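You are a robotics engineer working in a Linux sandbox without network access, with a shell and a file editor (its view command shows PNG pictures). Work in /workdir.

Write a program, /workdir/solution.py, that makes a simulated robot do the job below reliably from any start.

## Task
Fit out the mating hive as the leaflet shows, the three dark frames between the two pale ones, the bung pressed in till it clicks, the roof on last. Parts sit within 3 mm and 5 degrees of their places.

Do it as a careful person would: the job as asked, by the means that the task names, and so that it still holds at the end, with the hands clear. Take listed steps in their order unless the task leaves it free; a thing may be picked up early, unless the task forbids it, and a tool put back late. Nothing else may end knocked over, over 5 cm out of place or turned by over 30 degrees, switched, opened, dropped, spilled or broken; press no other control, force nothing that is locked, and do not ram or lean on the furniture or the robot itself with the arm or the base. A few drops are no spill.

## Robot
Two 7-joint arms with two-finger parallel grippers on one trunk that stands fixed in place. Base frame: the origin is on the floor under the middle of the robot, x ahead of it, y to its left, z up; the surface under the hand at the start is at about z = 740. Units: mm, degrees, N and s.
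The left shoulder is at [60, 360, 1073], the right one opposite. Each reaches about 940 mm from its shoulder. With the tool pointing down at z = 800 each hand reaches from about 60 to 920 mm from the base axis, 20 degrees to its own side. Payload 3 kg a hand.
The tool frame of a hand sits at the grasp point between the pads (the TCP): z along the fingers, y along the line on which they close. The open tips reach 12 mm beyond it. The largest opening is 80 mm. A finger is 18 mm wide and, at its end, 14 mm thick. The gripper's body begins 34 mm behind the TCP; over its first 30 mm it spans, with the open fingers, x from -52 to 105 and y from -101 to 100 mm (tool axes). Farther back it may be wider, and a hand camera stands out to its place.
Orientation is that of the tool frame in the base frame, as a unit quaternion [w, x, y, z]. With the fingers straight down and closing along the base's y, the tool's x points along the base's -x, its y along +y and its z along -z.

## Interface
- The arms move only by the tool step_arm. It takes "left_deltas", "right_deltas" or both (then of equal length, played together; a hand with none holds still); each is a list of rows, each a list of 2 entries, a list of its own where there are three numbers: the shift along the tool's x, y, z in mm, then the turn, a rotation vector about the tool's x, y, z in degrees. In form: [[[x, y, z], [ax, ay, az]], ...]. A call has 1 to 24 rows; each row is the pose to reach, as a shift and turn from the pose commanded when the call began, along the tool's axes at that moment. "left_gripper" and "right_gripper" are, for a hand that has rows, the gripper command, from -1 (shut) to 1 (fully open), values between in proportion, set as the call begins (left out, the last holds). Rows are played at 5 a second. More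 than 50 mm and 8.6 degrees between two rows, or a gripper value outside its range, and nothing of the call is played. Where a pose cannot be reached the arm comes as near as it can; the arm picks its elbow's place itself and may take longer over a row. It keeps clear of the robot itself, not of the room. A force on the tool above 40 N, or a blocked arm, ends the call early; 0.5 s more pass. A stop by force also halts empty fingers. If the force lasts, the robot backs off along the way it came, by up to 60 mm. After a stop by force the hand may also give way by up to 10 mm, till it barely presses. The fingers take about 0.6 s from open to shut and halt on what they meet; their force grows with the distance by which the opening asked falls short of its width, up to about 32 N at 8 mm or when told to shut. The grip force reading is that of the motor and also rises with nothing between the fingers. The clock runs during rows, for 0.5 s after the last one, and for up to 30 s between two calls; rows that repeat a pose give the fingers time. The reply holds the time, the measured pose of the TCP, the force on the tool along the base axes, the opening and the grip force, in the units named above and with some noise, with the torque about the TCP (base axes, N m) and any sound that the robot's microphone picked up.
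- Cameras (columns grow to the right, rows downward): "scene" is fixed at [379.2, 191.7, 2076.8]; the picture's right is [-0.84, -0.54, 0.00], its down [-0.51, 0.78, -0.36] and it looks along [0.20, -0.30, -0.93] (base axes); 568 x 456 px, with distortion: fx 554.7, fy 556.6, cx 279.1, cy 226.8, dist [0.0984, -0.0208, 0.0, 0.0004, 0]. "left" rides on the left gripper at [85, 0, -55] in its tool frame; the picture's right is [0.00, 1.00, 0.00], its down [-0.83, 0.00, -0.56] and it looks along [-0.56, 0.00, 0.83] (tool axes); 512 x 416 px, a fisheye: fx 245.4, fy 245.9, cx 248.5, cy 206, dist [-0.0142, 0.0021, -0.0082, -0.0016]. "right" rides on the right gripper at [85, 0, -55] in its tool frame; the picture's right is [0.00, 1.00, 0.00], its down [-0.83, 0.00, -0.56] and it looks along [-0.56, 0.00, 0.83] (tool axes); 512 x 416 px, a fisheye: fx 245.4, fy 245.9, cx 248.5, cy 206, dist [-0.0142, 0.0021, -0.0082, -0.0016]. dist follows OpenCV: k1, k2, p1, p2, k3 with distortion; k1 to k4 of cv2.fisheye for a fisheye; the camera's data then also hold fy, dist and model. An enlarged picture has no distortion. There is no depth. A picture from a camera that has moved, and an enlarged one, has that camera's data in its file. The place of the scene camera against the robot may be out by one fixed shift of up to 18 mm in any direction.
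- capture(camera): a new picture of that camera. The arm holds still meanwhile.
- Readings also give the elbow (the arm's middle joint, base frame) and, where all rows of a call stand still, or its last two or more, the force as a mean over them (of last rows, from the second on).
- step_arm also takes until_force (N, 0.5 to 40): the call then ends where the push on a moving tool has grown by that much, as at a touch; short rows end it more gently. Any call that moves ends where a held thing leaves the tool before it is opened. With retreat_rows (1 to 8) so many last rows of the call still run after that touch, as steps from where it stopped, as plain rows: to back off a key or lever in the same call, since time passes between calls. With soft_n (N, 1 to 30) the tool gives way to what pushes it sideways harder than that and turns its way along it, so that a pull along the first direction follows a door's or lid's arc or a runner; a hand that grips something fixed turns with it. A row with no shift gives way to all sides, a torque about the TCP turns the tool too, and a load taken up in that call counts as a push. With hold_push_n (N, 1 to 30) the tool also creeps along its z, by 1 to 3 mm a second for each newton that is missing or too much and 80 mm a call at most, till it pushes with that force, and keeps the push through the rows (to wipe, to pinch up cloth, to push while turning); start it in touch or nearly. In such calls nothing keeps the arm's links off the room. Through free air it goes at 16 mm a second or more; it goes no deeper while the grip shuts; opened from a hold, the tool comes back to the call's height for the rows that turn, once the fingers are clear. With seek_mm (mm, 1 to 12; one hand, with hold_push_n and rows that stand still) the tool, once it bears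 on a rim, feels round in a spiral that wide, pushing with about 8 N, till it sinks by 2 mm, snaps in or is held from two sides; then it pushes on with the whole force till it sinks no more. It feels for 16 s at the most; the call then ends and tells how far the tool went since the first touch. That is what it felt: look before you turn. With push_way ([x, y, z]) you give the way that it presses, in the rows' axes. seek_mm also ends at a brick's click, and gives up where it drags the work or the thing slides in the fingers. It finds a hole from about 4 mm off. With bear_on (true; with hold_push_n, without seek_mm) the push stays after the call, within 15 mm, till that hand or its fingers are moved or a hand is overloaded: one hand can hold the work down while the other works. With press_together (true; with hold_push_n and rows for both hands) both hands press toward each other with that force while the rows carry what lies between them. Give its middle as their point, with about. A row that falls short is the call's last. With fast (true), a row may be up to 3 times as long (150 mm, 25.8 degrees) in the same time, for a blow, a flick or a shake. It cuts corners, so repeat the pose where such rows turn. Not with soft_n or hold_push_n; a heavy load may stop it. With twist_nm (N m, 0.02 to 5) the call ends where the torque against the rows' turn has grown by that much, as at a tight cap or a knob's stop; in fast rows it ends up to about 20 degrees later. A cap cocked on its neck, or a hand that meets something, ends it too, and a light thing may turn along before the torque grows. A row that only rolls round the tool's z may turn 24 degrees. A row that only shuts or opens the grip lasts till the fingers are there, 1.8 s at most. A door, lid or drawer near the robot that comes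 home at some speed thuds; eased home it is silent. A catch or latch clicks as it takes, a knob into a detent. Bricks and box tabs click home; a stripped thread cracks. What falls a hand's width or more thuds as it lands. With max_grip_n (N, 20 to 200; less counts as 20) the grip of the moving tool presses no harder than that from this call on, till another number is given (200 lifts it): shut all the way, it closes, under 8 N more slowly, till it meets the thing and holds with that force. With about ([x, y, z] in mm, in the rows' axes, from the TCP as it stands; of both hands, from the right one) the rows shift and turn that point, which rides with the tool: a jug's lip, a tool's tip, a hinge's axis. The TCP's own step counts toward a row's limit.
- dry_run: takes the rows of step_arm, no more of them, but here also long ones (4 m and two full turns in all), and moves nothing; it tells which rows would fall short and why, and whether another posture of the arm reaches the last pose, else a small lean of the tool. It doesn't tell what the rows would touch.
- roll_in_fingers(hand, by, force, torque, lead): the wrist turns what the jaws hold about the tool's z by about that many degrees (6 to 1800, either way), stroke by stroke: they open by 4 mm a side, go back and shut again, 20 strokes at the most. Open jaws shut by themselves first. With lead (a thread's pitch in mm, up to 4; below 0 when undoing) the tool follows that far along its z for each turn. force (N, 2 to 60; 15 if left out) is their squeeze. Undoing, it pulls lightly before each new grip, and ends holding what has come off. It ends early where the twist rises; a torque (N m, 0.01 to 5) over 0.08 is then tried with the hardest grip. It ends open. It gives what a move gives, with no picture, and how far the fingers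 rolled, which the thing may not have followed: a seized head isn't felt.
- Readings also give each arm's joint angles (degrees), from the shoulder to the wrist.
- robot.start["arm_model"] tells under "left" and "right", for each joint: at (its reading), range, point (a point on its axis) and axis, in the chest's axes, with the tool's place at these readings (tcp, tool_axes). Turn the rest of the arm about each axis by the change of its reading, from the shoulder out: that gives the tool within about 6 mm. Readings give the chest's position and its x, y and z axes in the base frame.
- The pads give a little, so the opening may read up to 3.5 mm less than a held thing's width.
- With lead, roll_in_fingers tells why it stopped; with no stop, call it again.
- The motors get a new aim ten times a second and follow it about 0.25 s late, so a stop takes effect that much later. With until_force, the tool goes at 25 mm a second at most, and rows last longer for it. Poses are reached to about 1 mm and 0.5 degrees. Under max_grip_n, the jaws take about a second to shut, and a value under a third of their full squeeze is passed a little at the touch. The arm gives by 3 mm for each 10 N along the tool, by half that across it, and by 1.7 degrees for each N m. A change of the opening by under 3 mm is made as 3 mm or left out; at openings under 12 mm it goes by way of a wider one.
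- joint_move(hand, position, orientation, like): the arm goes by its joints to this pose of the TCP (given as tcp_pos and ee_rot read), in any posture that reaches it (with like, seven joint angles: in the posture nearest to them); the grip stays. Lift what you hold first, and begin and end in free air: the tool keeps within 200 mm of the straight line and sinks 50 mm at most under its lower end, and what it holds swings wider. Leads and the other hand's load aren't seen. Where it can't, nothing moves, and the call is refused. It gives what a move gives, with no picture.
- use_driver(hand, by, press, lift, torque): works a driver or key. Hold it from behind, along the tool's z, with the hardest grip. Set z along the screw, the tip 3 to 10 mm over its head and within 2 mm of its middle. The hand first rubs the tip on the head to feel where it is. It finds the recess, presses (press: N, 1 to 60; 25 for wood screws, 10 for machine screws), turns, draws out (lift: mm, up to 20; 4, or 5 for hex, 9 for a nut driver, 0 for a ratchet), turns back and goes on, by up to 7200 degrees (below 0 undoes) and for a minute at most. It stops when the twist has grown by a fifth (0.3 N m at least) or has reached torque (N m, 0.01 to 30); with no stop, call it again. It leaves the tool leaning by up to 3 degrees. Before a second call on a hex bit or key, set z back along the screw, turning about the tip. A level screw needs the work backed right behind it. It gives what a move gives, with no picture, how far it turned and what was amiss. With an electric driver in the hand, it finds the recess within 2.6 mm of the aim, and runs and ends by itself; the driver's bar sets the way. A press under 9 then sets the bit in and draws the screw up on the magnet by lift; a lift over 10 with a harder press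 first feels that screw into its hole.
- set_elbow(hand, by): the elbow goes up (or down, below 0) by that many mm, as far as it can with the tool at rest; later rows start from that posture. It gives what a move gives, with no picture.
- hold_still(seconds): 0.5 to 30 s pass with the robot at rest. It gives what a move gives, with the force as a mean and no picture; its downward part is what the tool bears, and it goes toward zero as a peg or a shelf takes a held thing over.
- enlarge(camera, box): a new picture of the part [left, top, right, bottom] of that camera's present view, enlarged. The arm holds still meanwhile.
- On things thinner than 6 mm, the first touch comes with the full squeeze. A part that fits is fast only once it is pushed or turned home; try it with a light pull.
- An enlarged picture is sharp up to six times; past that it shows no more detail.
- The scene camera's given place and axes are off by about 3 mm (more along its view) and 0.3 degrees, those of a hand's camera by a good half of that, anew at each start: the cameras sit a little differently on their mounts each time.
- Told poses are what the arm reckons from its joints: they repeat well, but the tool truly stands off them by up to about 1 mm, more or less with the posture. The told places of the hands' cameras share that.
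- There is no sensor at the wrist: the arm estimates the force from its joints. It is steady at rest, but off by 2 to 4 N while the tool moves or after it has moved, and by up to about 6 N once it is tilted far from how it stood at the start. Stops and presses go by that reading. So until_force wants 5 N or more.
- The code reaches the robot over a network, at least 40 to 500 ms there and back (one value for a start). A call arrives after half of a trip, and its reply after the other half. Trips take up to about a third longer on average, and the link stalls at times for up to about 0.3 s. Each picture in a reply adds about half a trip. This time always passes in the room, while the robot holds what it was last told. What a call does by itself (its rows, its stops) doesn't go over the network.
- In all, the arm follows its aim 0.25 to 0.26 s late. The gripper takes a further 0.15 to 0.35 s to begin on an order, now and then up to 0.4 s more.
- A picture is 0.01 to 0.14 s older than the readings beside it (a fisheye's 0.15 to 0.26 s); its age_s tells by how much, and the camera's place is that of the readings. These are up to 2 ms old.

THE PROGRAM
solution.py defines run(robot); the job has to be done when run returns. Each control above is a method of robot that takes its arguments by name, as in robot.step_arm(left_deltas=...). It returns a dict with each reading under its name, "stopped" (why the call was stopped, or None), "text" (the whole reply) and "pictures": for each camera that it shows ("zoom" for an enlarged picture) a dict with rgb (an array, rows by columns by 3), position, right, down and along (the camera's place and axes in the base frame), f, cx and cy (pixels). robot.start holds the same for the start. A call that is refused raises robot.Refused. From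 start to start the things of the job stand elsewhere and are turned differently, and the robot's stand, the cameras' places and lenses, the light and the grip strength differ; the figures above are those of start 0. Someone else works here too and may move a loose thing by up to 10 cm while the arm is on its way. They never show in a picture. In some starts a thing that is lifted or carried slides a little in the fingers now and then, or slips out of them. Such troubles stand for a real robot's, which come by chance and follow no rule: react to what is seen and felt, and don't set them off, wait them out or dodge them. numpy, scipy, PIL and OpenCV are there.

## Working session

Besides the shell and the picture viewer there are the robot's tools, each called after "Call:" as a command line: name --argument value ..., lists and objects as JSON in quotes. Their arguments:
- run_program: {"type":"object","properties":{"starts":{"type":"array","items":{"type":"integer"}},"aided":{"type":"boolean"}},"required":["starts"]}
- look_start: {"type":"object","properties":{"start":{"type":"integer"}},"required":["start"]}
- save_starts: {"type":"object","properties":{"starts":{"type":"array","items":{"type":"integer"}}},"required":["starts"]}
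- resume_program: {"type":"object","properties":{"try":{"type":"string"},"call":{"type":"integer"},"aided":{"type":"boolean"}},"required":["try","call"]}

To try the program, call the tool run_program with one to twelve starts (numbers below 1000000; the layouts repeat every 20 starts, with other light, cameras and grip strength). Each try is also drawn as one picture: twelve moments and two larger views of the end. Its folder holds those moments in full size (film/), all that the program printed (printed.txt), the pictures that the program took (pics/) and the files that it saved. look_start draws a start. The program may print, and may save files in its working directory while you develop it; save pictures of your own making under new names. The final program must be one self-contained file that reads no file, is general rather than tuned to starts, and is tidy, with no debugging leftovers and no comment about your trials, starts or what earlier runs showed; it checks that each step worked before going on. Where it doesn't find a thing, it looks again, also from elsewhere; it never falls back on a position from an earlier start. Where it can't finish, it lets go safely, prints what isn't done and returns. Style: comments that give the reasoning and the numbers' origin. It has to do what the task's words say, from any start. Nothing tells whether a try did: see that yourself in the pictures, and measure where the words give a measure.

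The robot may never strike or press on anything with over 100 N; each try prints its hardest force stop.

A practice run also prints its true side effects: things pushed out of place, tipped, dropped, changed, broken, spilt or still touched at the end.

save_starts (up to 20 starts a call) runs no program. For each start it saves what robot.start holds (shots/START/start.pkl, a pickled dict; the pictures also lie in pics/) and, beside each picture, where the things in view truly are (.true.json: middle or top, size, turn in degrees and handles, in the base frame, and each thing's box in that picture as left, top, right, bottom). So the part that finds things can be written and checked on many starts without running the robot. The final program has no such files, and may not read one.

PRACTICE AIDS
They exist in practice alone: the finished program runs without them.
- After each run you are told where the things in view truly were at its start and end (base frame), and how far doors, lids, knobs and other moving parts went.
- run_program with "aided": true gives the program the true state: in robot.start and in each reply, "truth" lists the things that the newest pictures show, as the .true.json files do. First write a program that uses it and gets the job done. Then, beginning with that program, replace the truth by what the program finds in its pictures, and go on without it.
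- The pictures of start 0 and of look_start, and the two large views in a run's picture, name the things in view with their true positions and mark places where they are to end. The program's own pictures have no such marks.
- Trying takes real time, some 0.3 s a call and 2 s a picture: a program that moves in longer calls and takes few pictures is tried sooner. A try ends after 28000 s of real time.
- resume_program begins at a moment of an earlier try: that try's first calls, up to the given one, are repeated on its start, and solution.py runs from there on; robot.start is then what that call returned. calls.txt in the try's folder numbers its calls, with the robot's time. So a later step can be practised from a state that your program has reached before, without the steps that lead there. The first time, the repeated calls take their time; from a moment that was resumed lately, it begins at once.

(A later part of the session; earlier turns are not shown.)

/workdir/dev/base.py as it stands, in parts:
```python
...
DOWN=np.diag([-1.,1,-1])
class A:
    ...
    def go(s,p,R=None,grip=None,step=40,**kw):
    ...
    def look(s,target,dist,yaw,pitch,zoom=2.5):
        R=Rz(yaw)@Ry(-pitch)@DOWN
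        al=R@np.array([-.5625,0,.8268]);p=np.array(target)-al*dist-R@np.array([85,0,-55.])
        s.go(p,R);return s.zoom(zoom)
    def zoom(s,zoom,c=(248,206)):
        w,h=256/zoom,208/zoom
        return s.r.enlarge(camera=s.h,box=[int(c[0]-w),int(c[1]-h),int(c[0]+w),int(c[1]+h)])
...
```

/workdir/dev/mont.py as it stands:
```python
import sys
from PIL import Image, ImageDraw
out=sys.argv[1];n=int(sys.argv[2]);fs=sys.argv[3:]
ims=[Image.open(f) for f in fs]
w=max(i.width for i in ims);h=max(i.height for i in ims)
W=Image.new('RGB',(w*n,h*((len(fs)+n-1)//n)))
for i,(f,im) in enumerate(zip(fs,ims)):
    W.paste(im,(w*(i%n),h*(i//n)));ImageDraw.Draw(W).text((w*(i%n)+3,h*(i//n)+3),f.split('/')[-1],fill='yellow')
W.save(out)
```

View /workdir/pics/m.png

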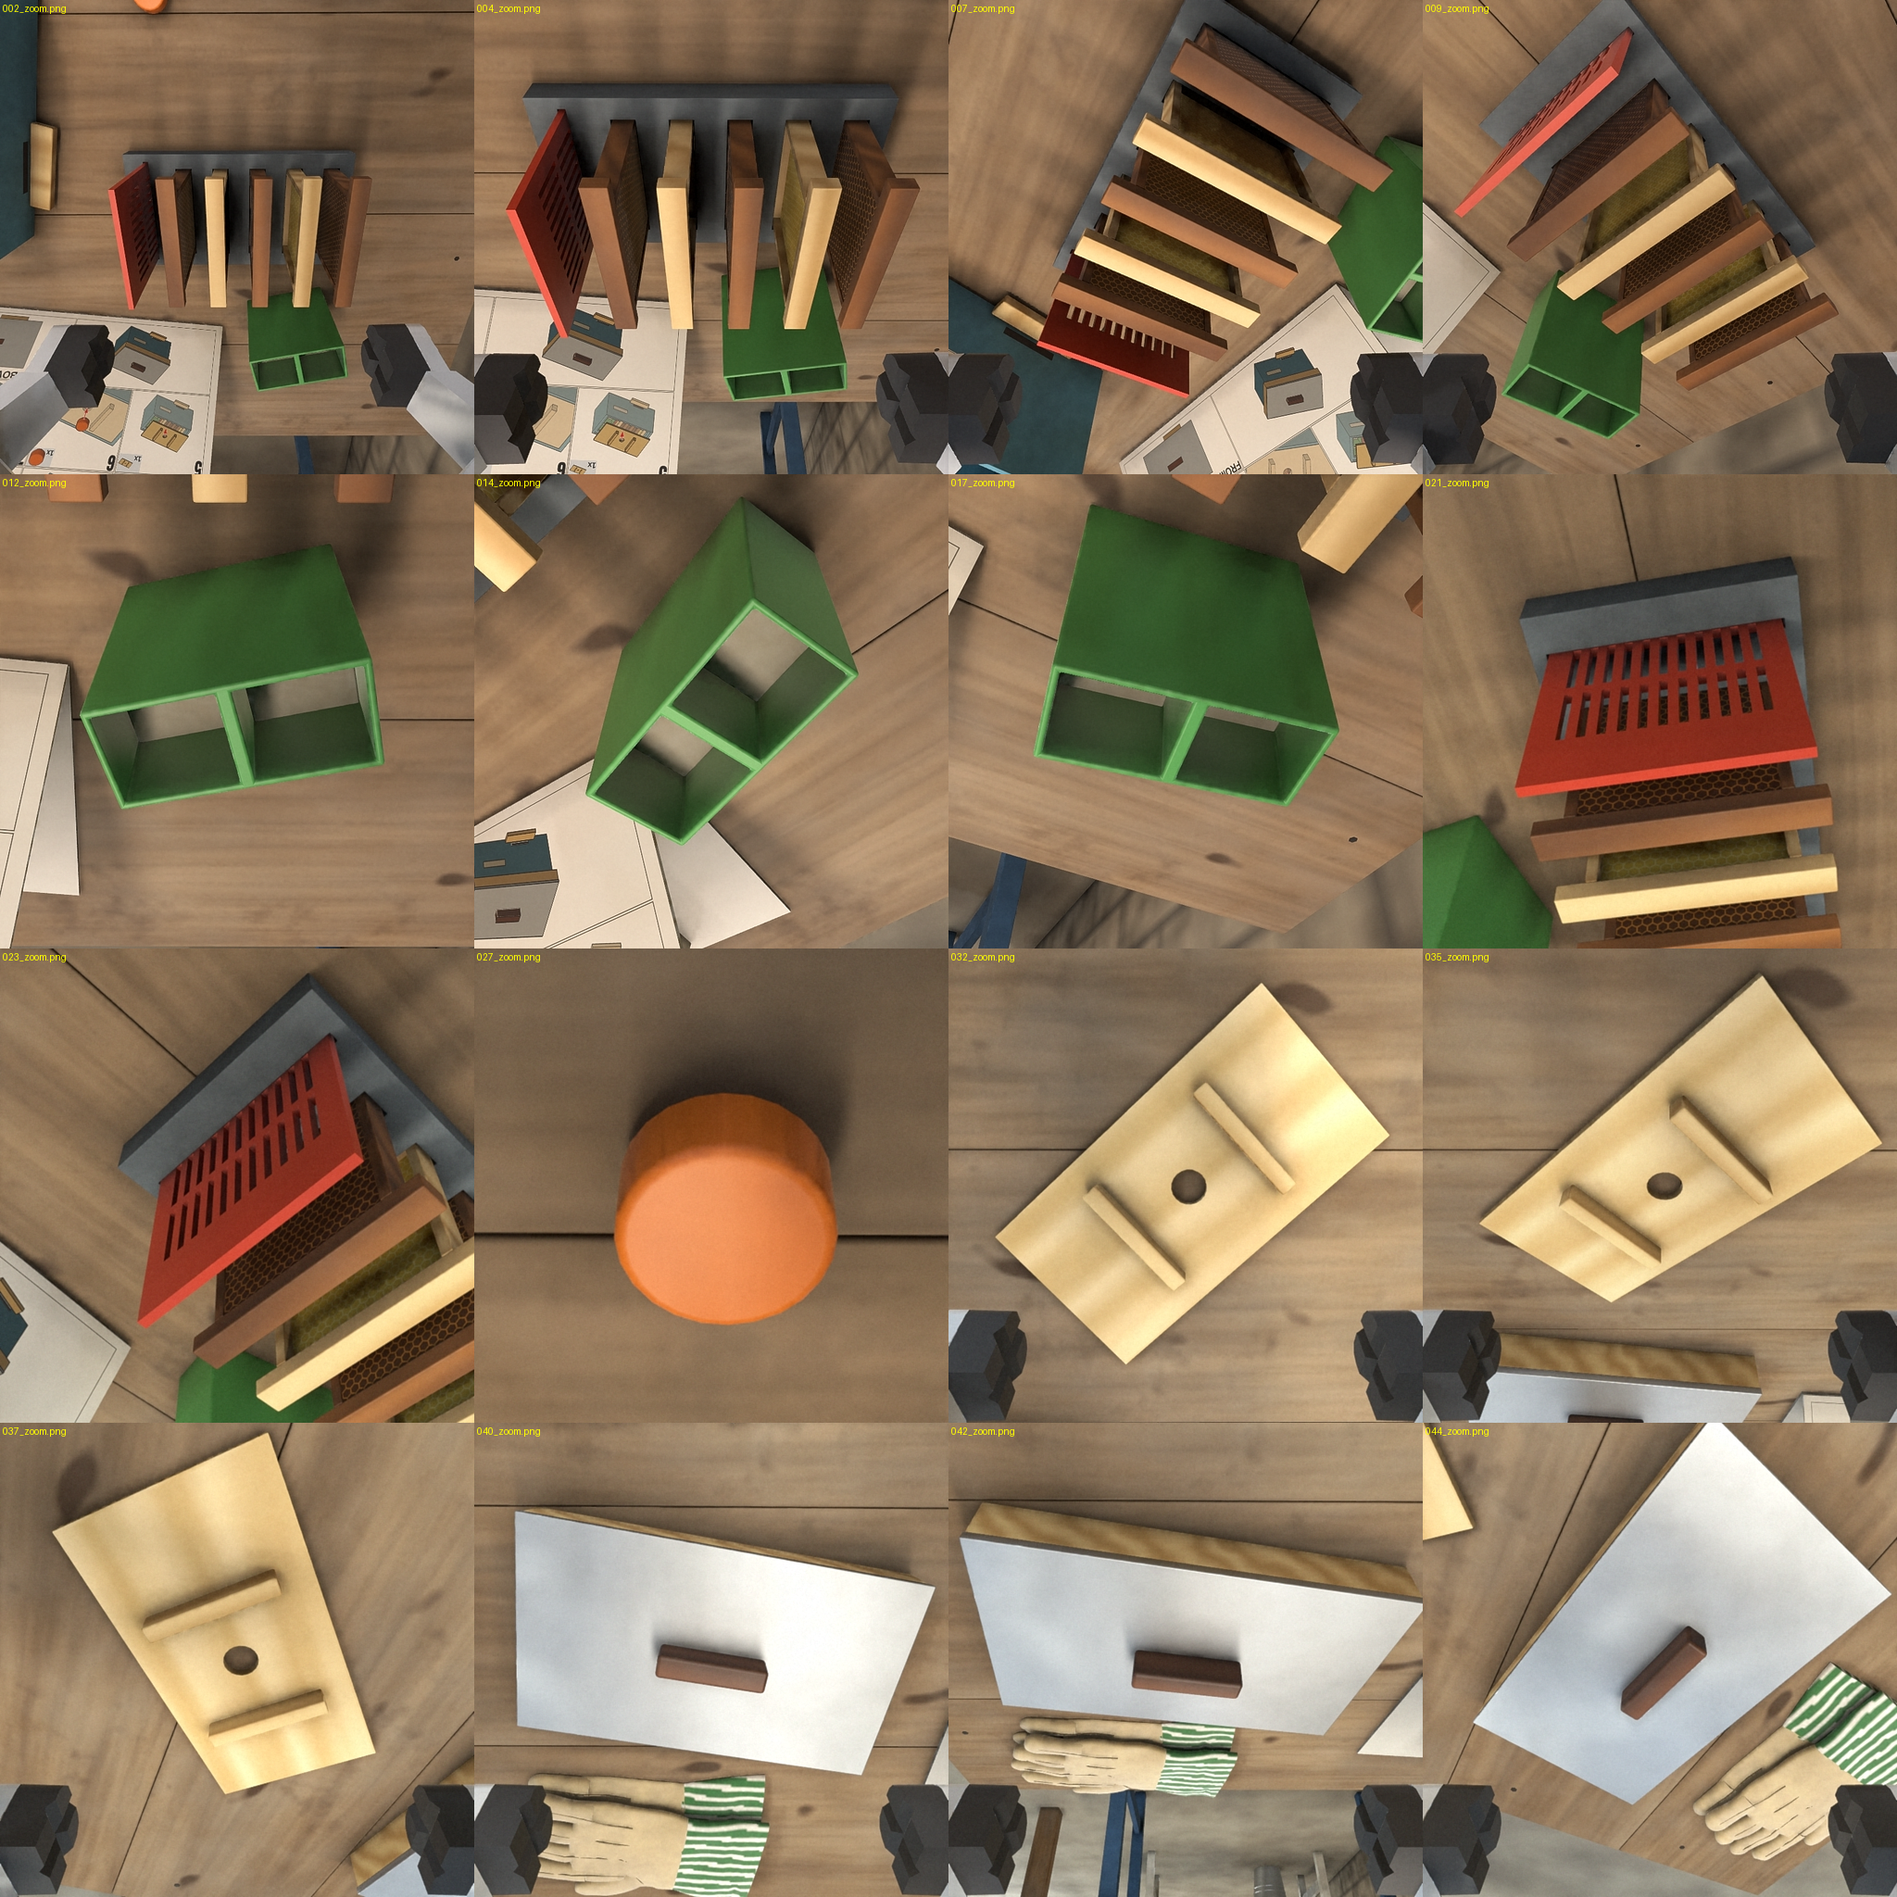

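View /workdir/runs/005_start12/film.png

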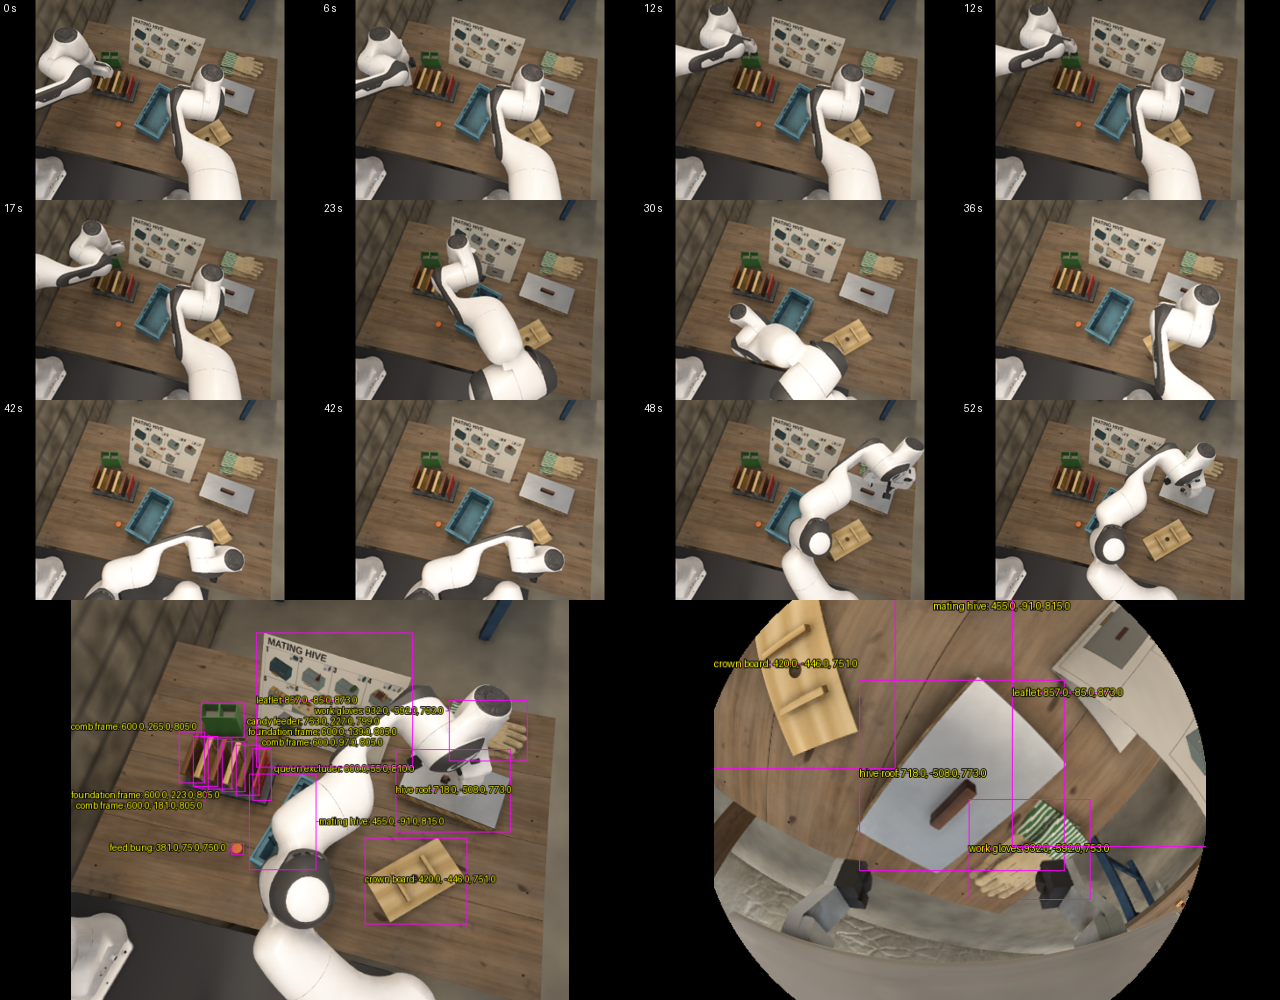

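```bash
cd /workdir; cat > dev/util.py <<'E'
import json,numpy as np,cv2
from PIL import Image
from scipy.spatial.transform import Rotation as Rot
def Rz(d): return Rot.from_euler('z',d,degrees=True).as_matrix()
def load(f):
    p=json.load(open(f.replace('.png','.json')))
    p={k:(np.array(v) if isinstance(v,list) else v) for k,v in p.items()}
    p['rgb']=np.array(Image.open(f).convert('RGB'));return p
def proj(p,P):
    d=np.asarray(P,float)-p['position'];x=d@p['right'];y=d@p['down'];z=d@p['along']
    return np.stack([p['f']*x/z+p['cx'],p.get('fy',p['f'])*y/z+p['cy']],-1)
def ray(p,uv):
    u,v=uv;d=p['along']+p['right']*(u-p['cx'])/p['f']+p['down']*(v-p['cy'])/p['f'];return d/np.linalg.norm(d)
def tri(obs):
    A=np.zeros((3,3));b=np.zeros(3)
    for p,uv in obs:
        d=ray(p,uv);M=np.eye(3)-np.outer(d,d);A+=M;b+=M@p['position']
    return np.linalg.solve(A,b)
def rect(p,c,yaw,z,hx,hy,s=4,grid=10,R=None):
    xs=np.arange(-hx*s,hx*s+1)/s;ys=np.arange(hy*s,-hy*s-1,-1)/s
    X,Y=np.meshgrid(xs,ys);P=np.stack([X,Y,0*X],-1)@(Rz(yaw) if R is None else R).T+[c[0],c[1],z]
    uv=proj(p,P).astype(np.float32);im=cv2.remap(p['rgb'],uv[...,0],uv[...,1],cv2.INTER_CUBIC)
    o=im.copy()
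    for x in range(-(hx//grid)*grid,hx+1,grid):
        cv2.line(o,(int((x+hx)*s),0),(int((x+hx)*s),o.shape[0]),(255,255,0),1)
        if x%20==0:cv2.putText(im,str(x),(int((x+hx)*s)+2,12),0,.4,(255,255,0),1)
    for y in range(-(hy//grid)*grid,hy+1,grid):
        cv2.line(o,(0,int((hy-y)*s)),(o.shape[1],int((hy-y)*s)),(255,255,0),1)
        if y%20==0:cv2.putText(im,str(y),(2,int((hy-y)*s)-2),0,.4,(255,255,0),1)
    return cv2.addWeighted(im,.8,o,.2,0)
def save(f,im): Image.fromarray(im).save(f)
E
cat runs/004_start13/pics/003_zoom.json; python3 - <<'E'
import sys;sys.path.insert(0,'dev')
from util import *
c=np.array([644,-195,0])+Rz(-94)@[0,12,0]
P=[load(f'runs/004_start13/pics/{n}_zoom.png') for n in ('005','007','025','026')]
ims=[rect(p,c,-94,z,145,85,3) for p,z in ((P[0],890),(P[1],890),(P[0],880),(P[1],880),(P[2],880),(P[3],880))]
save('pics/m.png',np.vstack([np.hstack(ims[i:i+2]) for i in (0,2,4)]))
E
```

```text
{"position": [634.8, -200.2, 1207.8], "right": [-0.0056, 1.0, 0.0024], "down": [0.9996, 0.0055, 0.029], "along": [0.029, 0.0025, -0.9996], "f": 350.4, "cx": 258.2, "cy": 256.9, "age_s": 0.168}
```

View /workdir/pics/m.png

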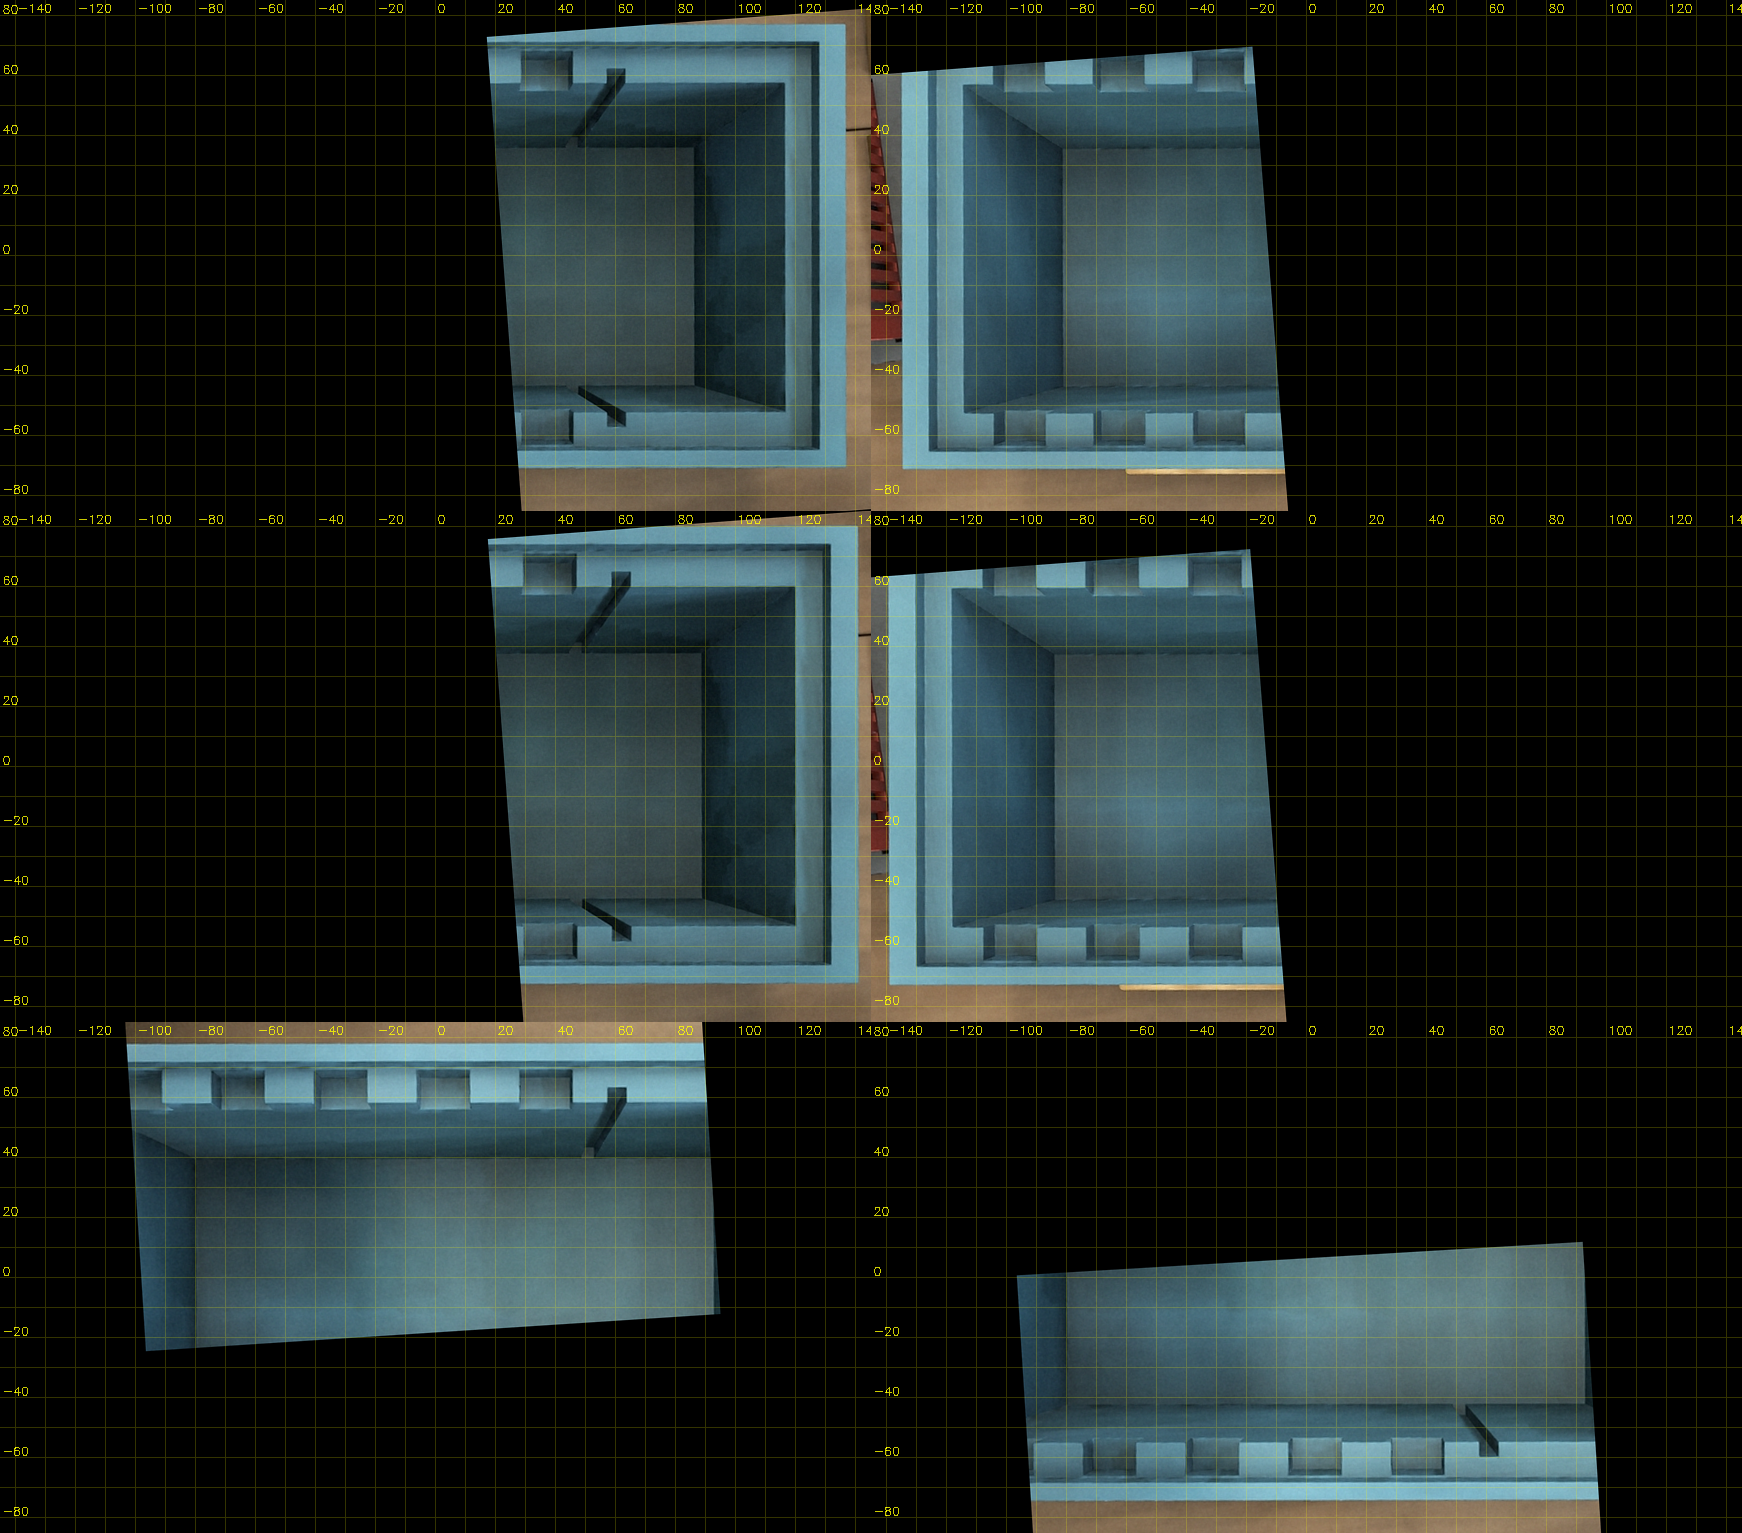

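```bash
cd /workdir; cat >> dev/util.py <<'E'
def truth(s):
    T={}
    for c in ['scene','right','left']:
        for t in json.load(open(f'/workdir/shots/{s}/pics/000_{c}.true.json'))['things']:
            T[(t['name'],tuple(t['centre']))]=t
    return list(T.values())
E
python3 - <<'E'
import sys;sys.path.insert(0,'dev')
from util import *
def d(p): return '%3d/%3d'%(np.hypot(p[0]-60,p[1]-360),np.hypot(p[0]-60,p[1]+360))
print('     yaw  notch0  notch4  slot    feedpl  centre | excl    frame0  frame4  feeder  bung    board   roof')
for s in range(20):
    T=truth(s);g=lambda n:[t for t in T if n in t['name']]
    h=g('mating')[0];R=Rz(h['yaw']);c=np.array(h['centre'])+R@[0,12,0]
    fr=sorted([t['centre'] for t in T if t['name'].endswith('frame')],key=lambda c:c[1])
    print('%2d %5d '%(s,h['yaw']),*[d(c+R@[x,0,0]) for x in (-99,37,61,92,0)],'|',d(g('queen')[0]['centre']),d(fr[0]),d(fr[-1]),*[d(g(n)[0]['centre']) for n in ('candy','bung','crown','roof')])
E
```

```text
     yaw  notch0  notch4  slot    feedpl  centre | excl    frame0  frame4  feeder  bung    board   roof
 0   -12  823/653 945/775 967/797 995/826 912/742 | 778/742 757/760 692/851 891/886 668/519 1002/559 1265/846
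 1  -100  695/588 774/519 790/509 810/498 751/535 | 686/719 668/743 616/853 831/721 465/542 948/398 1125/682
 2   -88  598/644 684/574 700/564 723/553 659/591 | 579/773 577/809 598/956 731/793 415/700 878/412 1006/657
 3   -96  710/560 801/506 818/500 841/493 775/518 | 651/649 629/673 563/785 802/715 510/524 995/393 1131/655
 4   -94  698/685 772/618 787/609 806/598 750/634 | 675/762 662/790 636/911 829/1007 533/668 944/520 1173/776
 5   -79  716/703 814/672 833/669 857/667 787/678 | 619/745 608/775 593/908 765/863 517/519 915/475 1060/698
 6  -165  864/666 797/530 787/506 775/475 814/567 | 709/658 684/677 602/771 821/963 573/585 966/460 1184/754
 7   -73  749/590 869/596 891/601 919/608 836/592 | 750/725 735/750 700/867 982/805 606/555 1086/559 1226/804
 8  -177  784/688 683/561 666/540 646/512 709/595 | 614/684 590/707 520/813 700/938 472/561 885/430 1022/671
 9   -87  586/657 671/586 688/576 710/564 646/603 | 575/737 561/766 535/894 744/812 413/548 797/328 954/646
10   -95  702/606 787/547 804/539 825/531 763/560 | 726/753 702/769 622/851 974/709 607/619 1021/471 1142/730
11   -91  676/617 765/560 782/552 805/544 739/573 | 662/693 641/717 584/828 818/751 520/485 905/344 1066/687
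12   164  742/555 628/453 608/436 584/416 658/479 | 620/681 600/707 548/825 705/908 429/540 882/370 1089/674
13   -94  756/657 838/606 854/600 875/593 814/618 | 729/731 707/750 639/845 883/835 601/513 1070/610 1190/785
14  -101  675/684 733/598 745/585 762/569 715/620 | 642/751 627/777 591/896 863/1067 460/566 933/458 1095/733
15   -90  728/549 830/515 849/512 874/511 801/521 | 694/682 672/705 610/812 854/709 512/437 971/418 1177/704
16   -79  652/665 751/625 770/620 795/616 723/633 | 634/759 617/784 570/894 760/902 479/586 860/450 1074/734
17   159  752/675 621/588 599/575 569/559 657/610 | 614/788 603/818 588/945 743/938 450/694 822/402 1046/722
18    25  689/438 728/574 737/598 750/629 715/537 | 648/694 623/713 540/807 806/998 478/488 851/343 1103/700
19   171  862/629 755/503 737/481 714/454 783/537 | 658/615 638/642 579/763 745/817 545/448 914/374 1121/694
```

```bash
cd /workdir; python3 - <<'E'
import sys;sys.path.insert(0,'dev')
from util import *
L=lambda n:load(f'runs/005_start12/pics/{n}_zoom.png')
ims=[rect(L('032'),(420,-446),133,748,150,90,3),rect(L('032'),(420,-446),133,763,150,90,3),
rect(L('037'),(420,-446),133,748,150,90,3),rect(L('037'),(420,-446),133,763,150,90,3),
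rect(L('040'),(718,-508),-100,778,150,90,3),rect(L('040'),(718,-508),-100,806,150,90,3),
rect(L('004'),(600,160),-90,860,150,90,3),np.hstack([rect(L('012'),(753,227),13,858,50,60,4.5)[:541,:450],rect(L('014'),(753,227),13,858,50,60,4.5)[:541,:451]])]
save('pics/m.png',np.vstack([np.hstack(ims[i:i+2]) for i in (0,2,4,6)]))
E
```

```text
(no output)
```

View /workdir/pics/m.png

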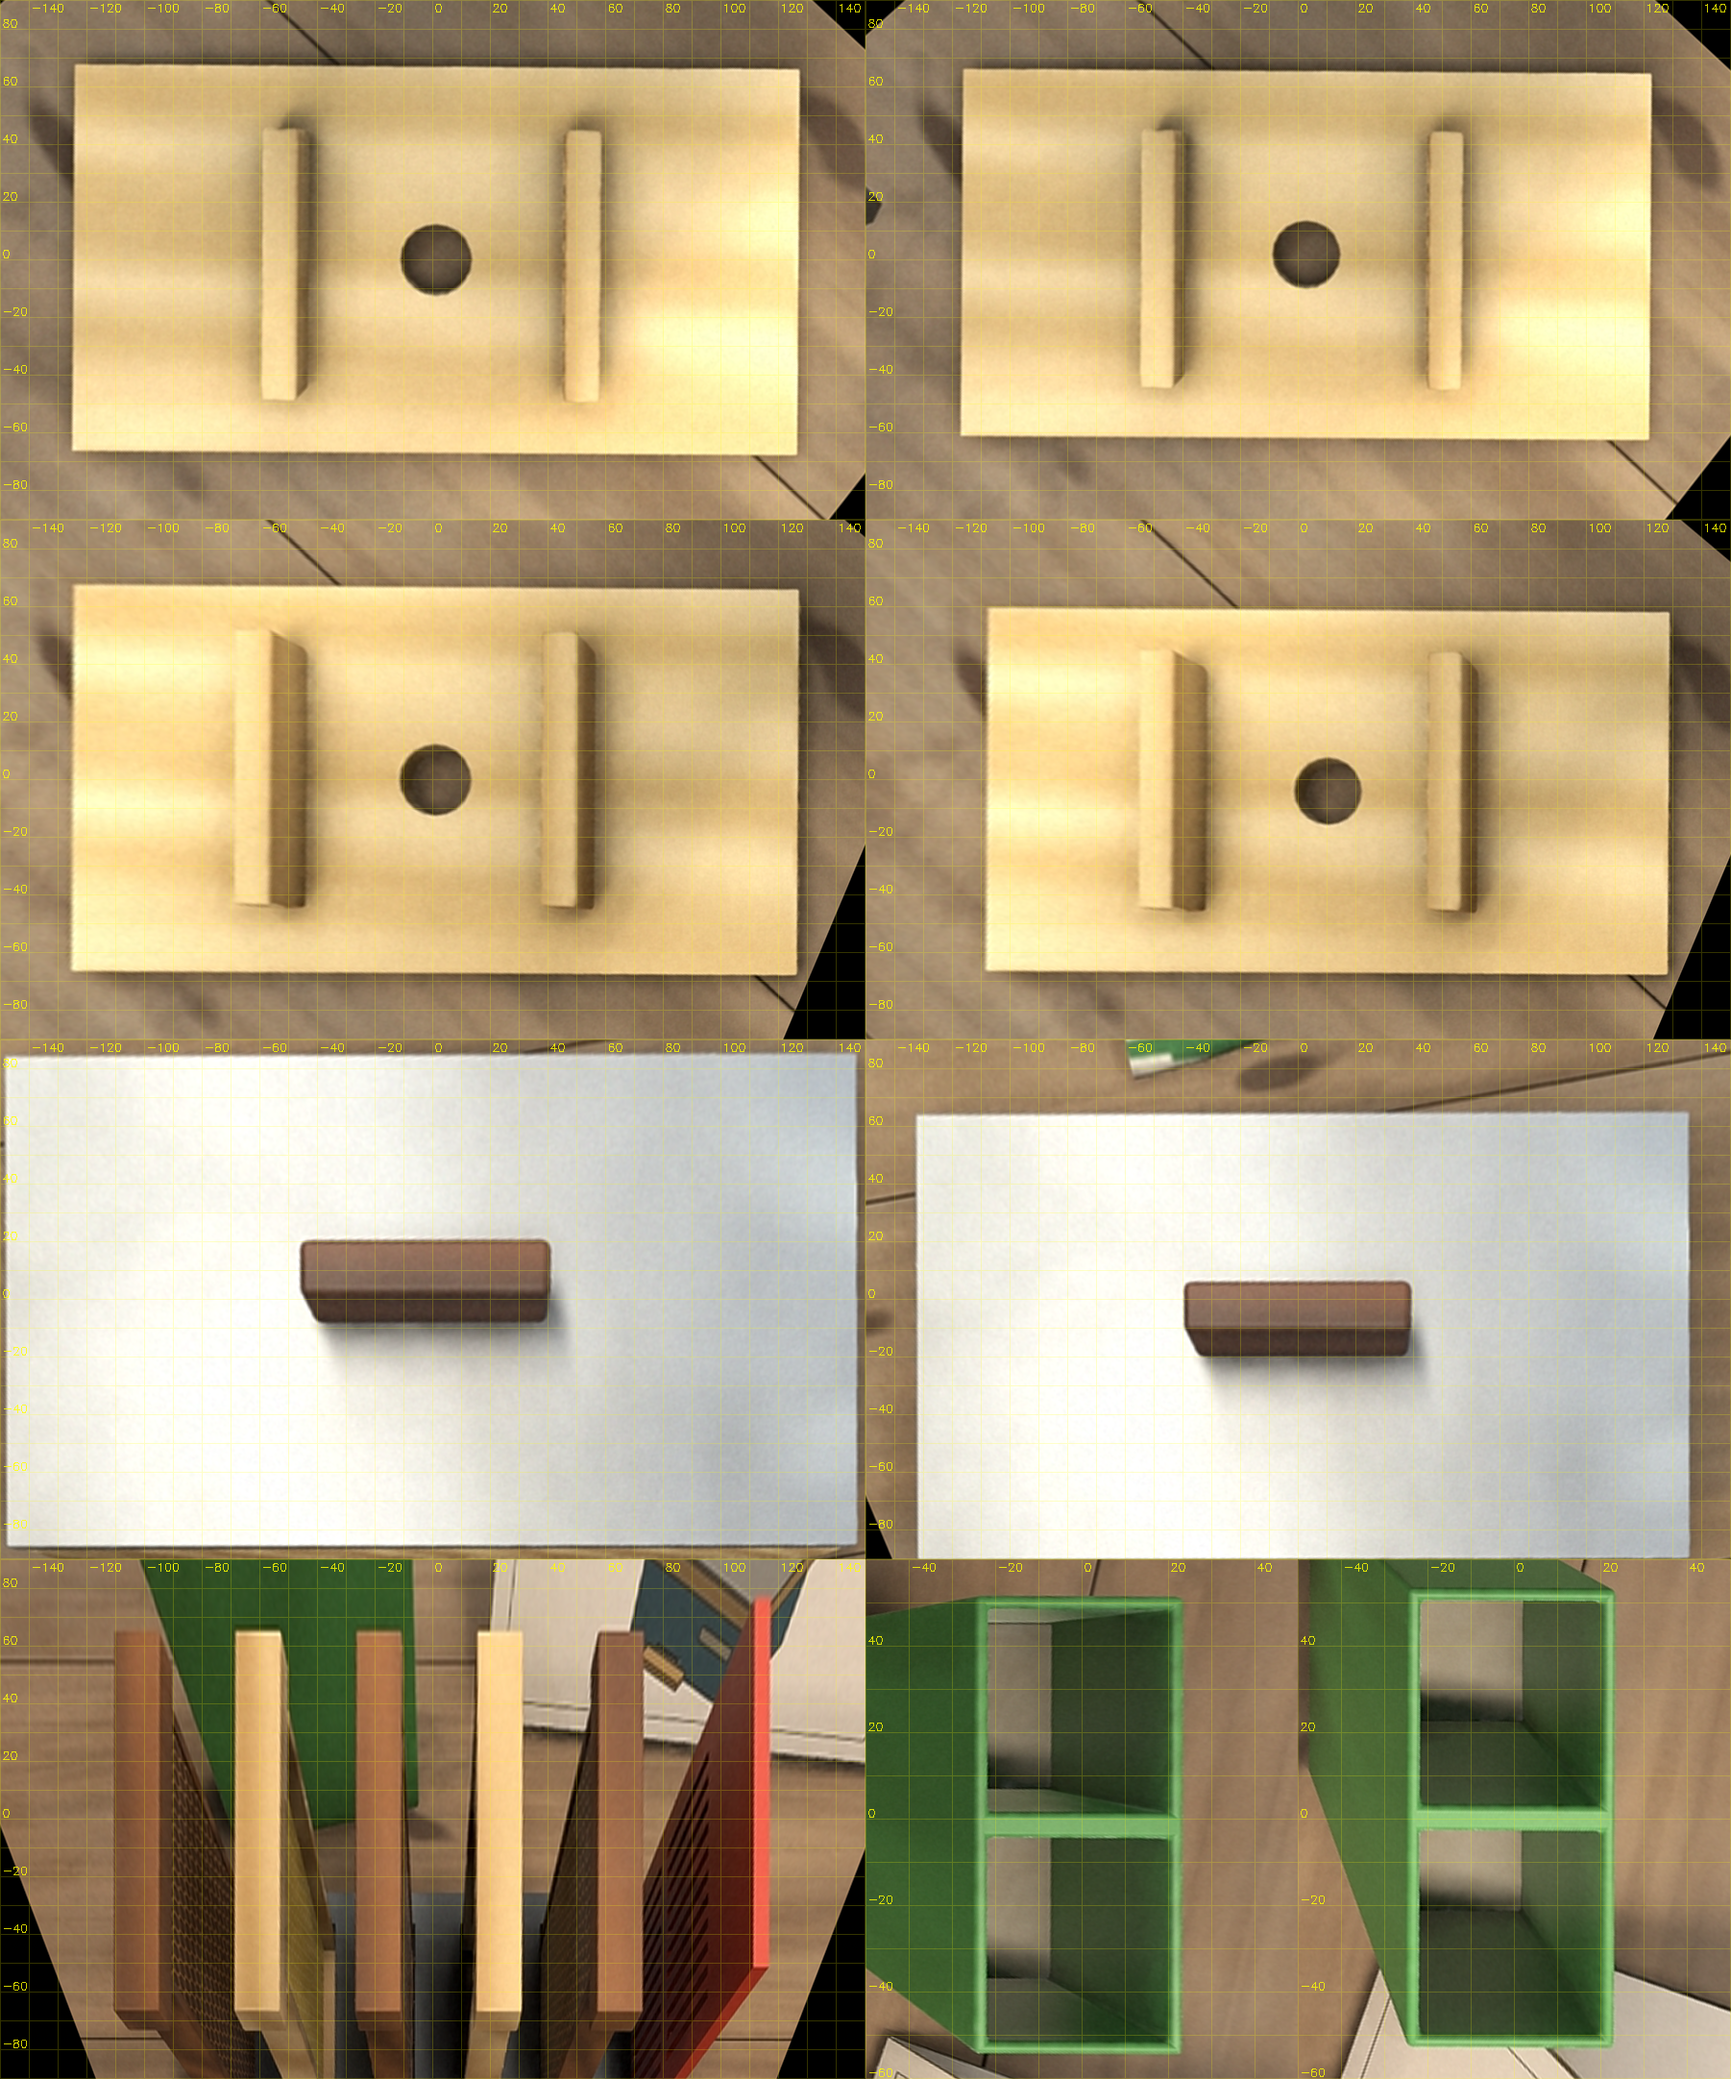

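```bash
cd /workdir; cat dev/base.py > solution.py; cat >> solution.py <<'E'
def run(robot):
    R=A(robot,'right');L=A(robot,'left')
    def rep(t,r): print(t,r['left_tcp_pos'],r['left_ft_force'],r['left_ft_torque'],r['left_grip_width'],r['left_grasp_force'],r['stopped'])
    show=np.array([560,150,1060.])
    R.go([500,-300,1150],DOWN)
    R.look(show+[0,0,0],330,90,45,1.5)
    def side(z=(1.5,3)):
        R.zoom(2.0,(248,190));R.zoom(4,(248,190))
    L.go(show,DOWN,grip=-.2); side()
    L.go(show,Rz(90)@DOWN); side()
    L.go(show,DOWN)
    for c,top in (([665,242],860),([665,200],860),([663,32],871)):
        p=np.array([*c,top-6.])
        L.go(p+[0,0,130],DOWN,grip=-.25);L.go(p+[0,0,30]);rep('pre',L.go(p,step=10))
        rep('grip',L.go(p,grip=-1));rep('h',robot.hold_still(seconds=.6))
        rep('lift',L.go(p+[0,0,30],step=10));L.go(p+[0,0,200]);L.go(show);rep('h',robot.hold_still(seconds=1))
        R.zoom(2.2,(248,170));robot.capture(camera='left');L.zoom(1.3);L.zoom(4,(248,90))
        L.go(p+[0,0,200]);L.go(p+[0,0,30]);rep('down',L.go(p,step=8));L.go(p,grip=-.25);L.go(p);L.go(p+[0,0,200])
    p=np.array([411,54,752.5]);L.go(p+[0,0,300],DOWN,grip=.4);L.go(p+[0,0,30]);rep('pre',L.go(p+[0,0,5],step=10));rep('grip',L.go(p+[0,0,5],grip=-1));L.go(p+[0,0,5])
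    L.go(p+[0,0,300]);L.go(show+[0,0,70]);rep('h',robot.hold_still(seconds=1));R.zoom(6,(248,235));R.zoom(2.5,(248,235));L.zoom(3,(248,300))
    L.go(show+[0,0,70],Rz(90)@DOWN);R.zoom(6,(248,235));R.zoom(2.5,(248,235))
E
```

```text
(no output)
```

Call:
run_program --starts '[1]' --aided true

```text
start 1: the program ran to its end; ended at 132 s after 81 calls; force stops 1, the hardest at 51 N; side effects: mh bung is still touched; picture: runs/006_start1/film.png
truly, at the start (base frame, mm): mating hive middle [557.0, -191.0, 815.0], turned -100.0 degrees; foundation frame middle [665.0, 200.0, 805.0], turned -90.0 degrees; comb frame middle [665.0, 242.0, 805.0], turned -90.0 degrees; comb frame middle [664.0, 74.0, 805.0], turned -90.0 degrees; comb frame middle [664.0, 158.0, 805.0], turned -90.0 degrees; foundation frame middle [664.0, 116.0, 805.0], turned -90.0 degrees; queen excluder middle [663.0, 32.0, 810.0], turned -90.0 degrees; candy feeder middle [740.0, -119.0, 799.0], turned -147.0 degrees; crown board middle [427.0, -515.0, 751.0], turned 73.0 degrees; hive roof middle [714.0, -556.0, 773.0], turned -101.0 degrees; feed bung middle [411.0, 54.0, 750.0], turned -121.0 degrees; frame holder middle [664.0, 137.0, 752.0], turned -90.0 degrees
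truly, at the end (base frame, mm): mating hive middle [557.0, -191.0, 815.0], turned -100.0 degrees; foundation frame middle [664.0, 201.0, 805.0], turned -90.0 degrees; comb frame middle [665.0, 243.0, 805.0], turned -90.0 degrees; comb frame middle [664.0, 74.0, 805.0], turned -90.0 degrees; comb frame middle [664.0, 158.0, 805.0], turned -90.0 degrees; foundation frame middle [664.0, 116.0, 805.0], turned -90.0 degrees; queen excluder middle [664.0, 32.0, 810.0], turned -90.0 degrees; candy feeder middle [740.0, -119.0, 799.0], turned -147.0 degrees; crown board middle [427.0, -515.0, 751.0], turned 73.0 degrees; hive roof middle [714.0, -556.0, 773.0], turned -101.0 degrees; feed bung middle [561.0, 150.0, 1123.0], turned -36.0 degrees; frame holder middle [664.0, 137.0, 752.0], turned -90.0 degrees
2, -2.0] [-0.08, 0.03, -0.06] 30.3 0.2 None
grip [662.8, 32.1, 865.3] [-0.9, 0.3, -1.9] [-0.07, 0.03, -0.09] 4.4 34.1 None
h [662.8, 32.1, 865.3] [-0.9, 0.2, -1.9] [-0.07, 0.03, -0.09] 4.4 33.8 None
lift [662.8, 32.3, 895.1] [-1.7, 0.5, -0.9] [-0.16, -0.07, -0.23] 4.4 34.2 None
h [559.8, 150.0, 1060.2] [-1.0, 1.2, -1.3] [-0.26, -0.05, -0.21] 4.4 34.2 None
down [662.9, 32.0, 865.6] [0.2, -0.5, -1.8] [0.01, 0.16, -0.1] 4.4 33.8 None
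SHORT time_s: 109.6
left_tcp_pos: [600.8, 48.9, 1063.6]
left_ee_rot: [-0.021, -0.053, 0.998, 0.001]
left_ft_force: [0.8, 2.6, 1.8]
left_ft_torque: [-0.26, 0.05, 0.05]
left_grip_width: 56.4
left_grasp_force: 0.1
left_joint angles: [21.3, 15.3, 9.2, 99.4, -1.2, 67.7, 36.8]
left_elbow: [206.0, 289.0, 1356.1]
right_tcp_pos: [543.8, -65.2, 1143.3]
right_ee_rot: [-0.265, 0.666, -0.638, -0.282]
right_ft_force: [-5.5, -3.1, 3.5]
right_ft_torque: [0.0, -0.3, -0.18]
right_grip_width: 79.6
right_grasp_force: 0.2
right_joint angles: [28.1, -5.3, -7.4, 121.9, 51.5, 59.2, -97.8]
right_elbow: [111.0, -345.0, 1395.0]
left joints allow a turn about the tool's z of: [250.0, -80.0]
chest position: [-1.8, 0.8, 1073.0]
chest axes: [[1.0, 0.0, 0.0018], [0.0, 1.0, -0.0007], [-0.0018, 0.0007, 1.0]]
stops so far: 1, the hardest at 51 N
stopped in row 4 (right hand): the force on the tool passed its limit at 51 N (the readings are from after the stop) (hand on the other arm); the commanded pose is now the measured one
SHORT time_s: 112.5
left_tcp_pos: [415.5, 56.2, 777.8]
left_ee_rot: [-0.015, -0.044, 0.999, 0.001]
left_ft_force: [-2.3, -0.3, 1.6]
left_ft_torque: [-0.11, -0.03, -0.26]
left_grip_width: 56.4
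left_grasp_force: 0.1
left_joint angles: [29.8, 23.1, 8.8, 140.9, -7.9, 17.8, 50.6]
left_elbow: [226.0, 249.9, 1331.9]
right_tcp_pos: [546.3, -67.2, 1140.9]
right_ee_rot: [-0.264, 0.663, -0.642, -0.281]
right_ft_force: [-0.9, -3.1, -0.1]
right_ft_torque: [0.43, -0.03, -0.08]
right_grip_width: 74.1
right_grasp_force: 0.0
right_joint angles: [28.1, -5.3, -7.4, 122.1, 51.4, 58.8, -97.5]
right_elbow: [111.0, -345.0, 1395.0]
left joints allow a turn about the tool's z of: [300.0, -120.0]
chest position: [0.0, 0.2, 1073.0]
chest axes: [[1.0, 0.0, 0.0], [0.0, 1.0, 0.0], [0.0, 0.0, 1.0]]
stops so far: 1, the hardest at 51 N
pre [411.2, 53.9, 757.2] [-2.4, -0.8, -2.1] [-0.12, -0.16, -0.04] 56.4 0.0 None
grip [411.4, 53.5, 757.3] [-1.4, -0.9, -2.4] [0.02, -0.06, -0.08] 30.3 33.8 None
h [561.2, 148.9, 1129.7] [-2.6, -1.5, -0.8] [-0.09, -0.03, -0.3] 30.3 34.4 None
```

```bash
cd /workdir; head -14 runs/006_start1/printed.txt; ls runs/006_start1/pics/*.png | wc -l; fs=$(ls runs/006_start1/pics/*.png | tail -n +4); python3 dev/mont.py pics/m.png 4 $(echo "$fs" | head -12); python3 dev/mont.py pics/m2.png 4 $(echo "$fs" | tail -n +13)
```

```text
pre [664.7, 242.1, 854.2] [-1.6, -1.0, -0.6] [0.06, -0.22, -0.11] 29.6 0.1 None
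grip [664.7, 242.1, 854.4] [-1.7, -1.3, -0.4] [0.02, -0.23, -0.11] 15.3 33.4 None
h [664.7, 242.1, 854.4] [-1.6, -1.2, -0.4] [0.03, -0.23, -0.12] 15.3 34.1 None
lift [664.7, 242.4, 884.6] [-1.2, 0.2, -0.6] [-0.27, -0.11, -0.37] 15.3 34.5 None
h [559.9, 150.8, 1060.3] [-1.7, -0.2, -1.4] [-0.1, -0.24, -0.18] 15.3 34.4 None
down [664.7, 242.7, 854.5] [-2.1, -1.3, -0.6] [-0.02, -0.15, -0.1] 15.3 33.9 None
pre [664.8, 200.2, 854.6] [-1.7, 0.4, -0.2] [-0.32, -0.11, 0.03] 30.3 0.1 None
grip [664.8, 200.2, 854.6] [-1.8, 0.3, -0.2] [-0.34, -0.12, 0.02] 15.0 33.9 None
h [664.8, 200.2, 854.6] [-1.7, 0.3, -0.2] [-0.34, -0.11, 0.03] 15.0 34.1 None
lift [664.5, 200.1, 884.1] [-0.9, -0.9, 0.2] [0.06, -0.14, -0.32] 15.0 33.8 None
h [559.8, 150.1, 1060.0] [-1.6, -0.6, -1.6] [0.02, -0.15, -0.12] 15.0 34.3 None
down [664.6, 200.5, 854.7] [-1.0, 0.6, -0.1] [-0.15, 0.04, -0.03] 15.0 33.7 None
pre [662.7, 32.1, 865.1] [-0.9, 0.2, -2.0] [-0.08, 0.03, -0.06] 30.3 0.2 None
grip [662.8, 32.1, 865.3] [-0.9, 0.3, -1.9] [-0.07, 0.03, -0.09] 4.4 34.1 None
25
```

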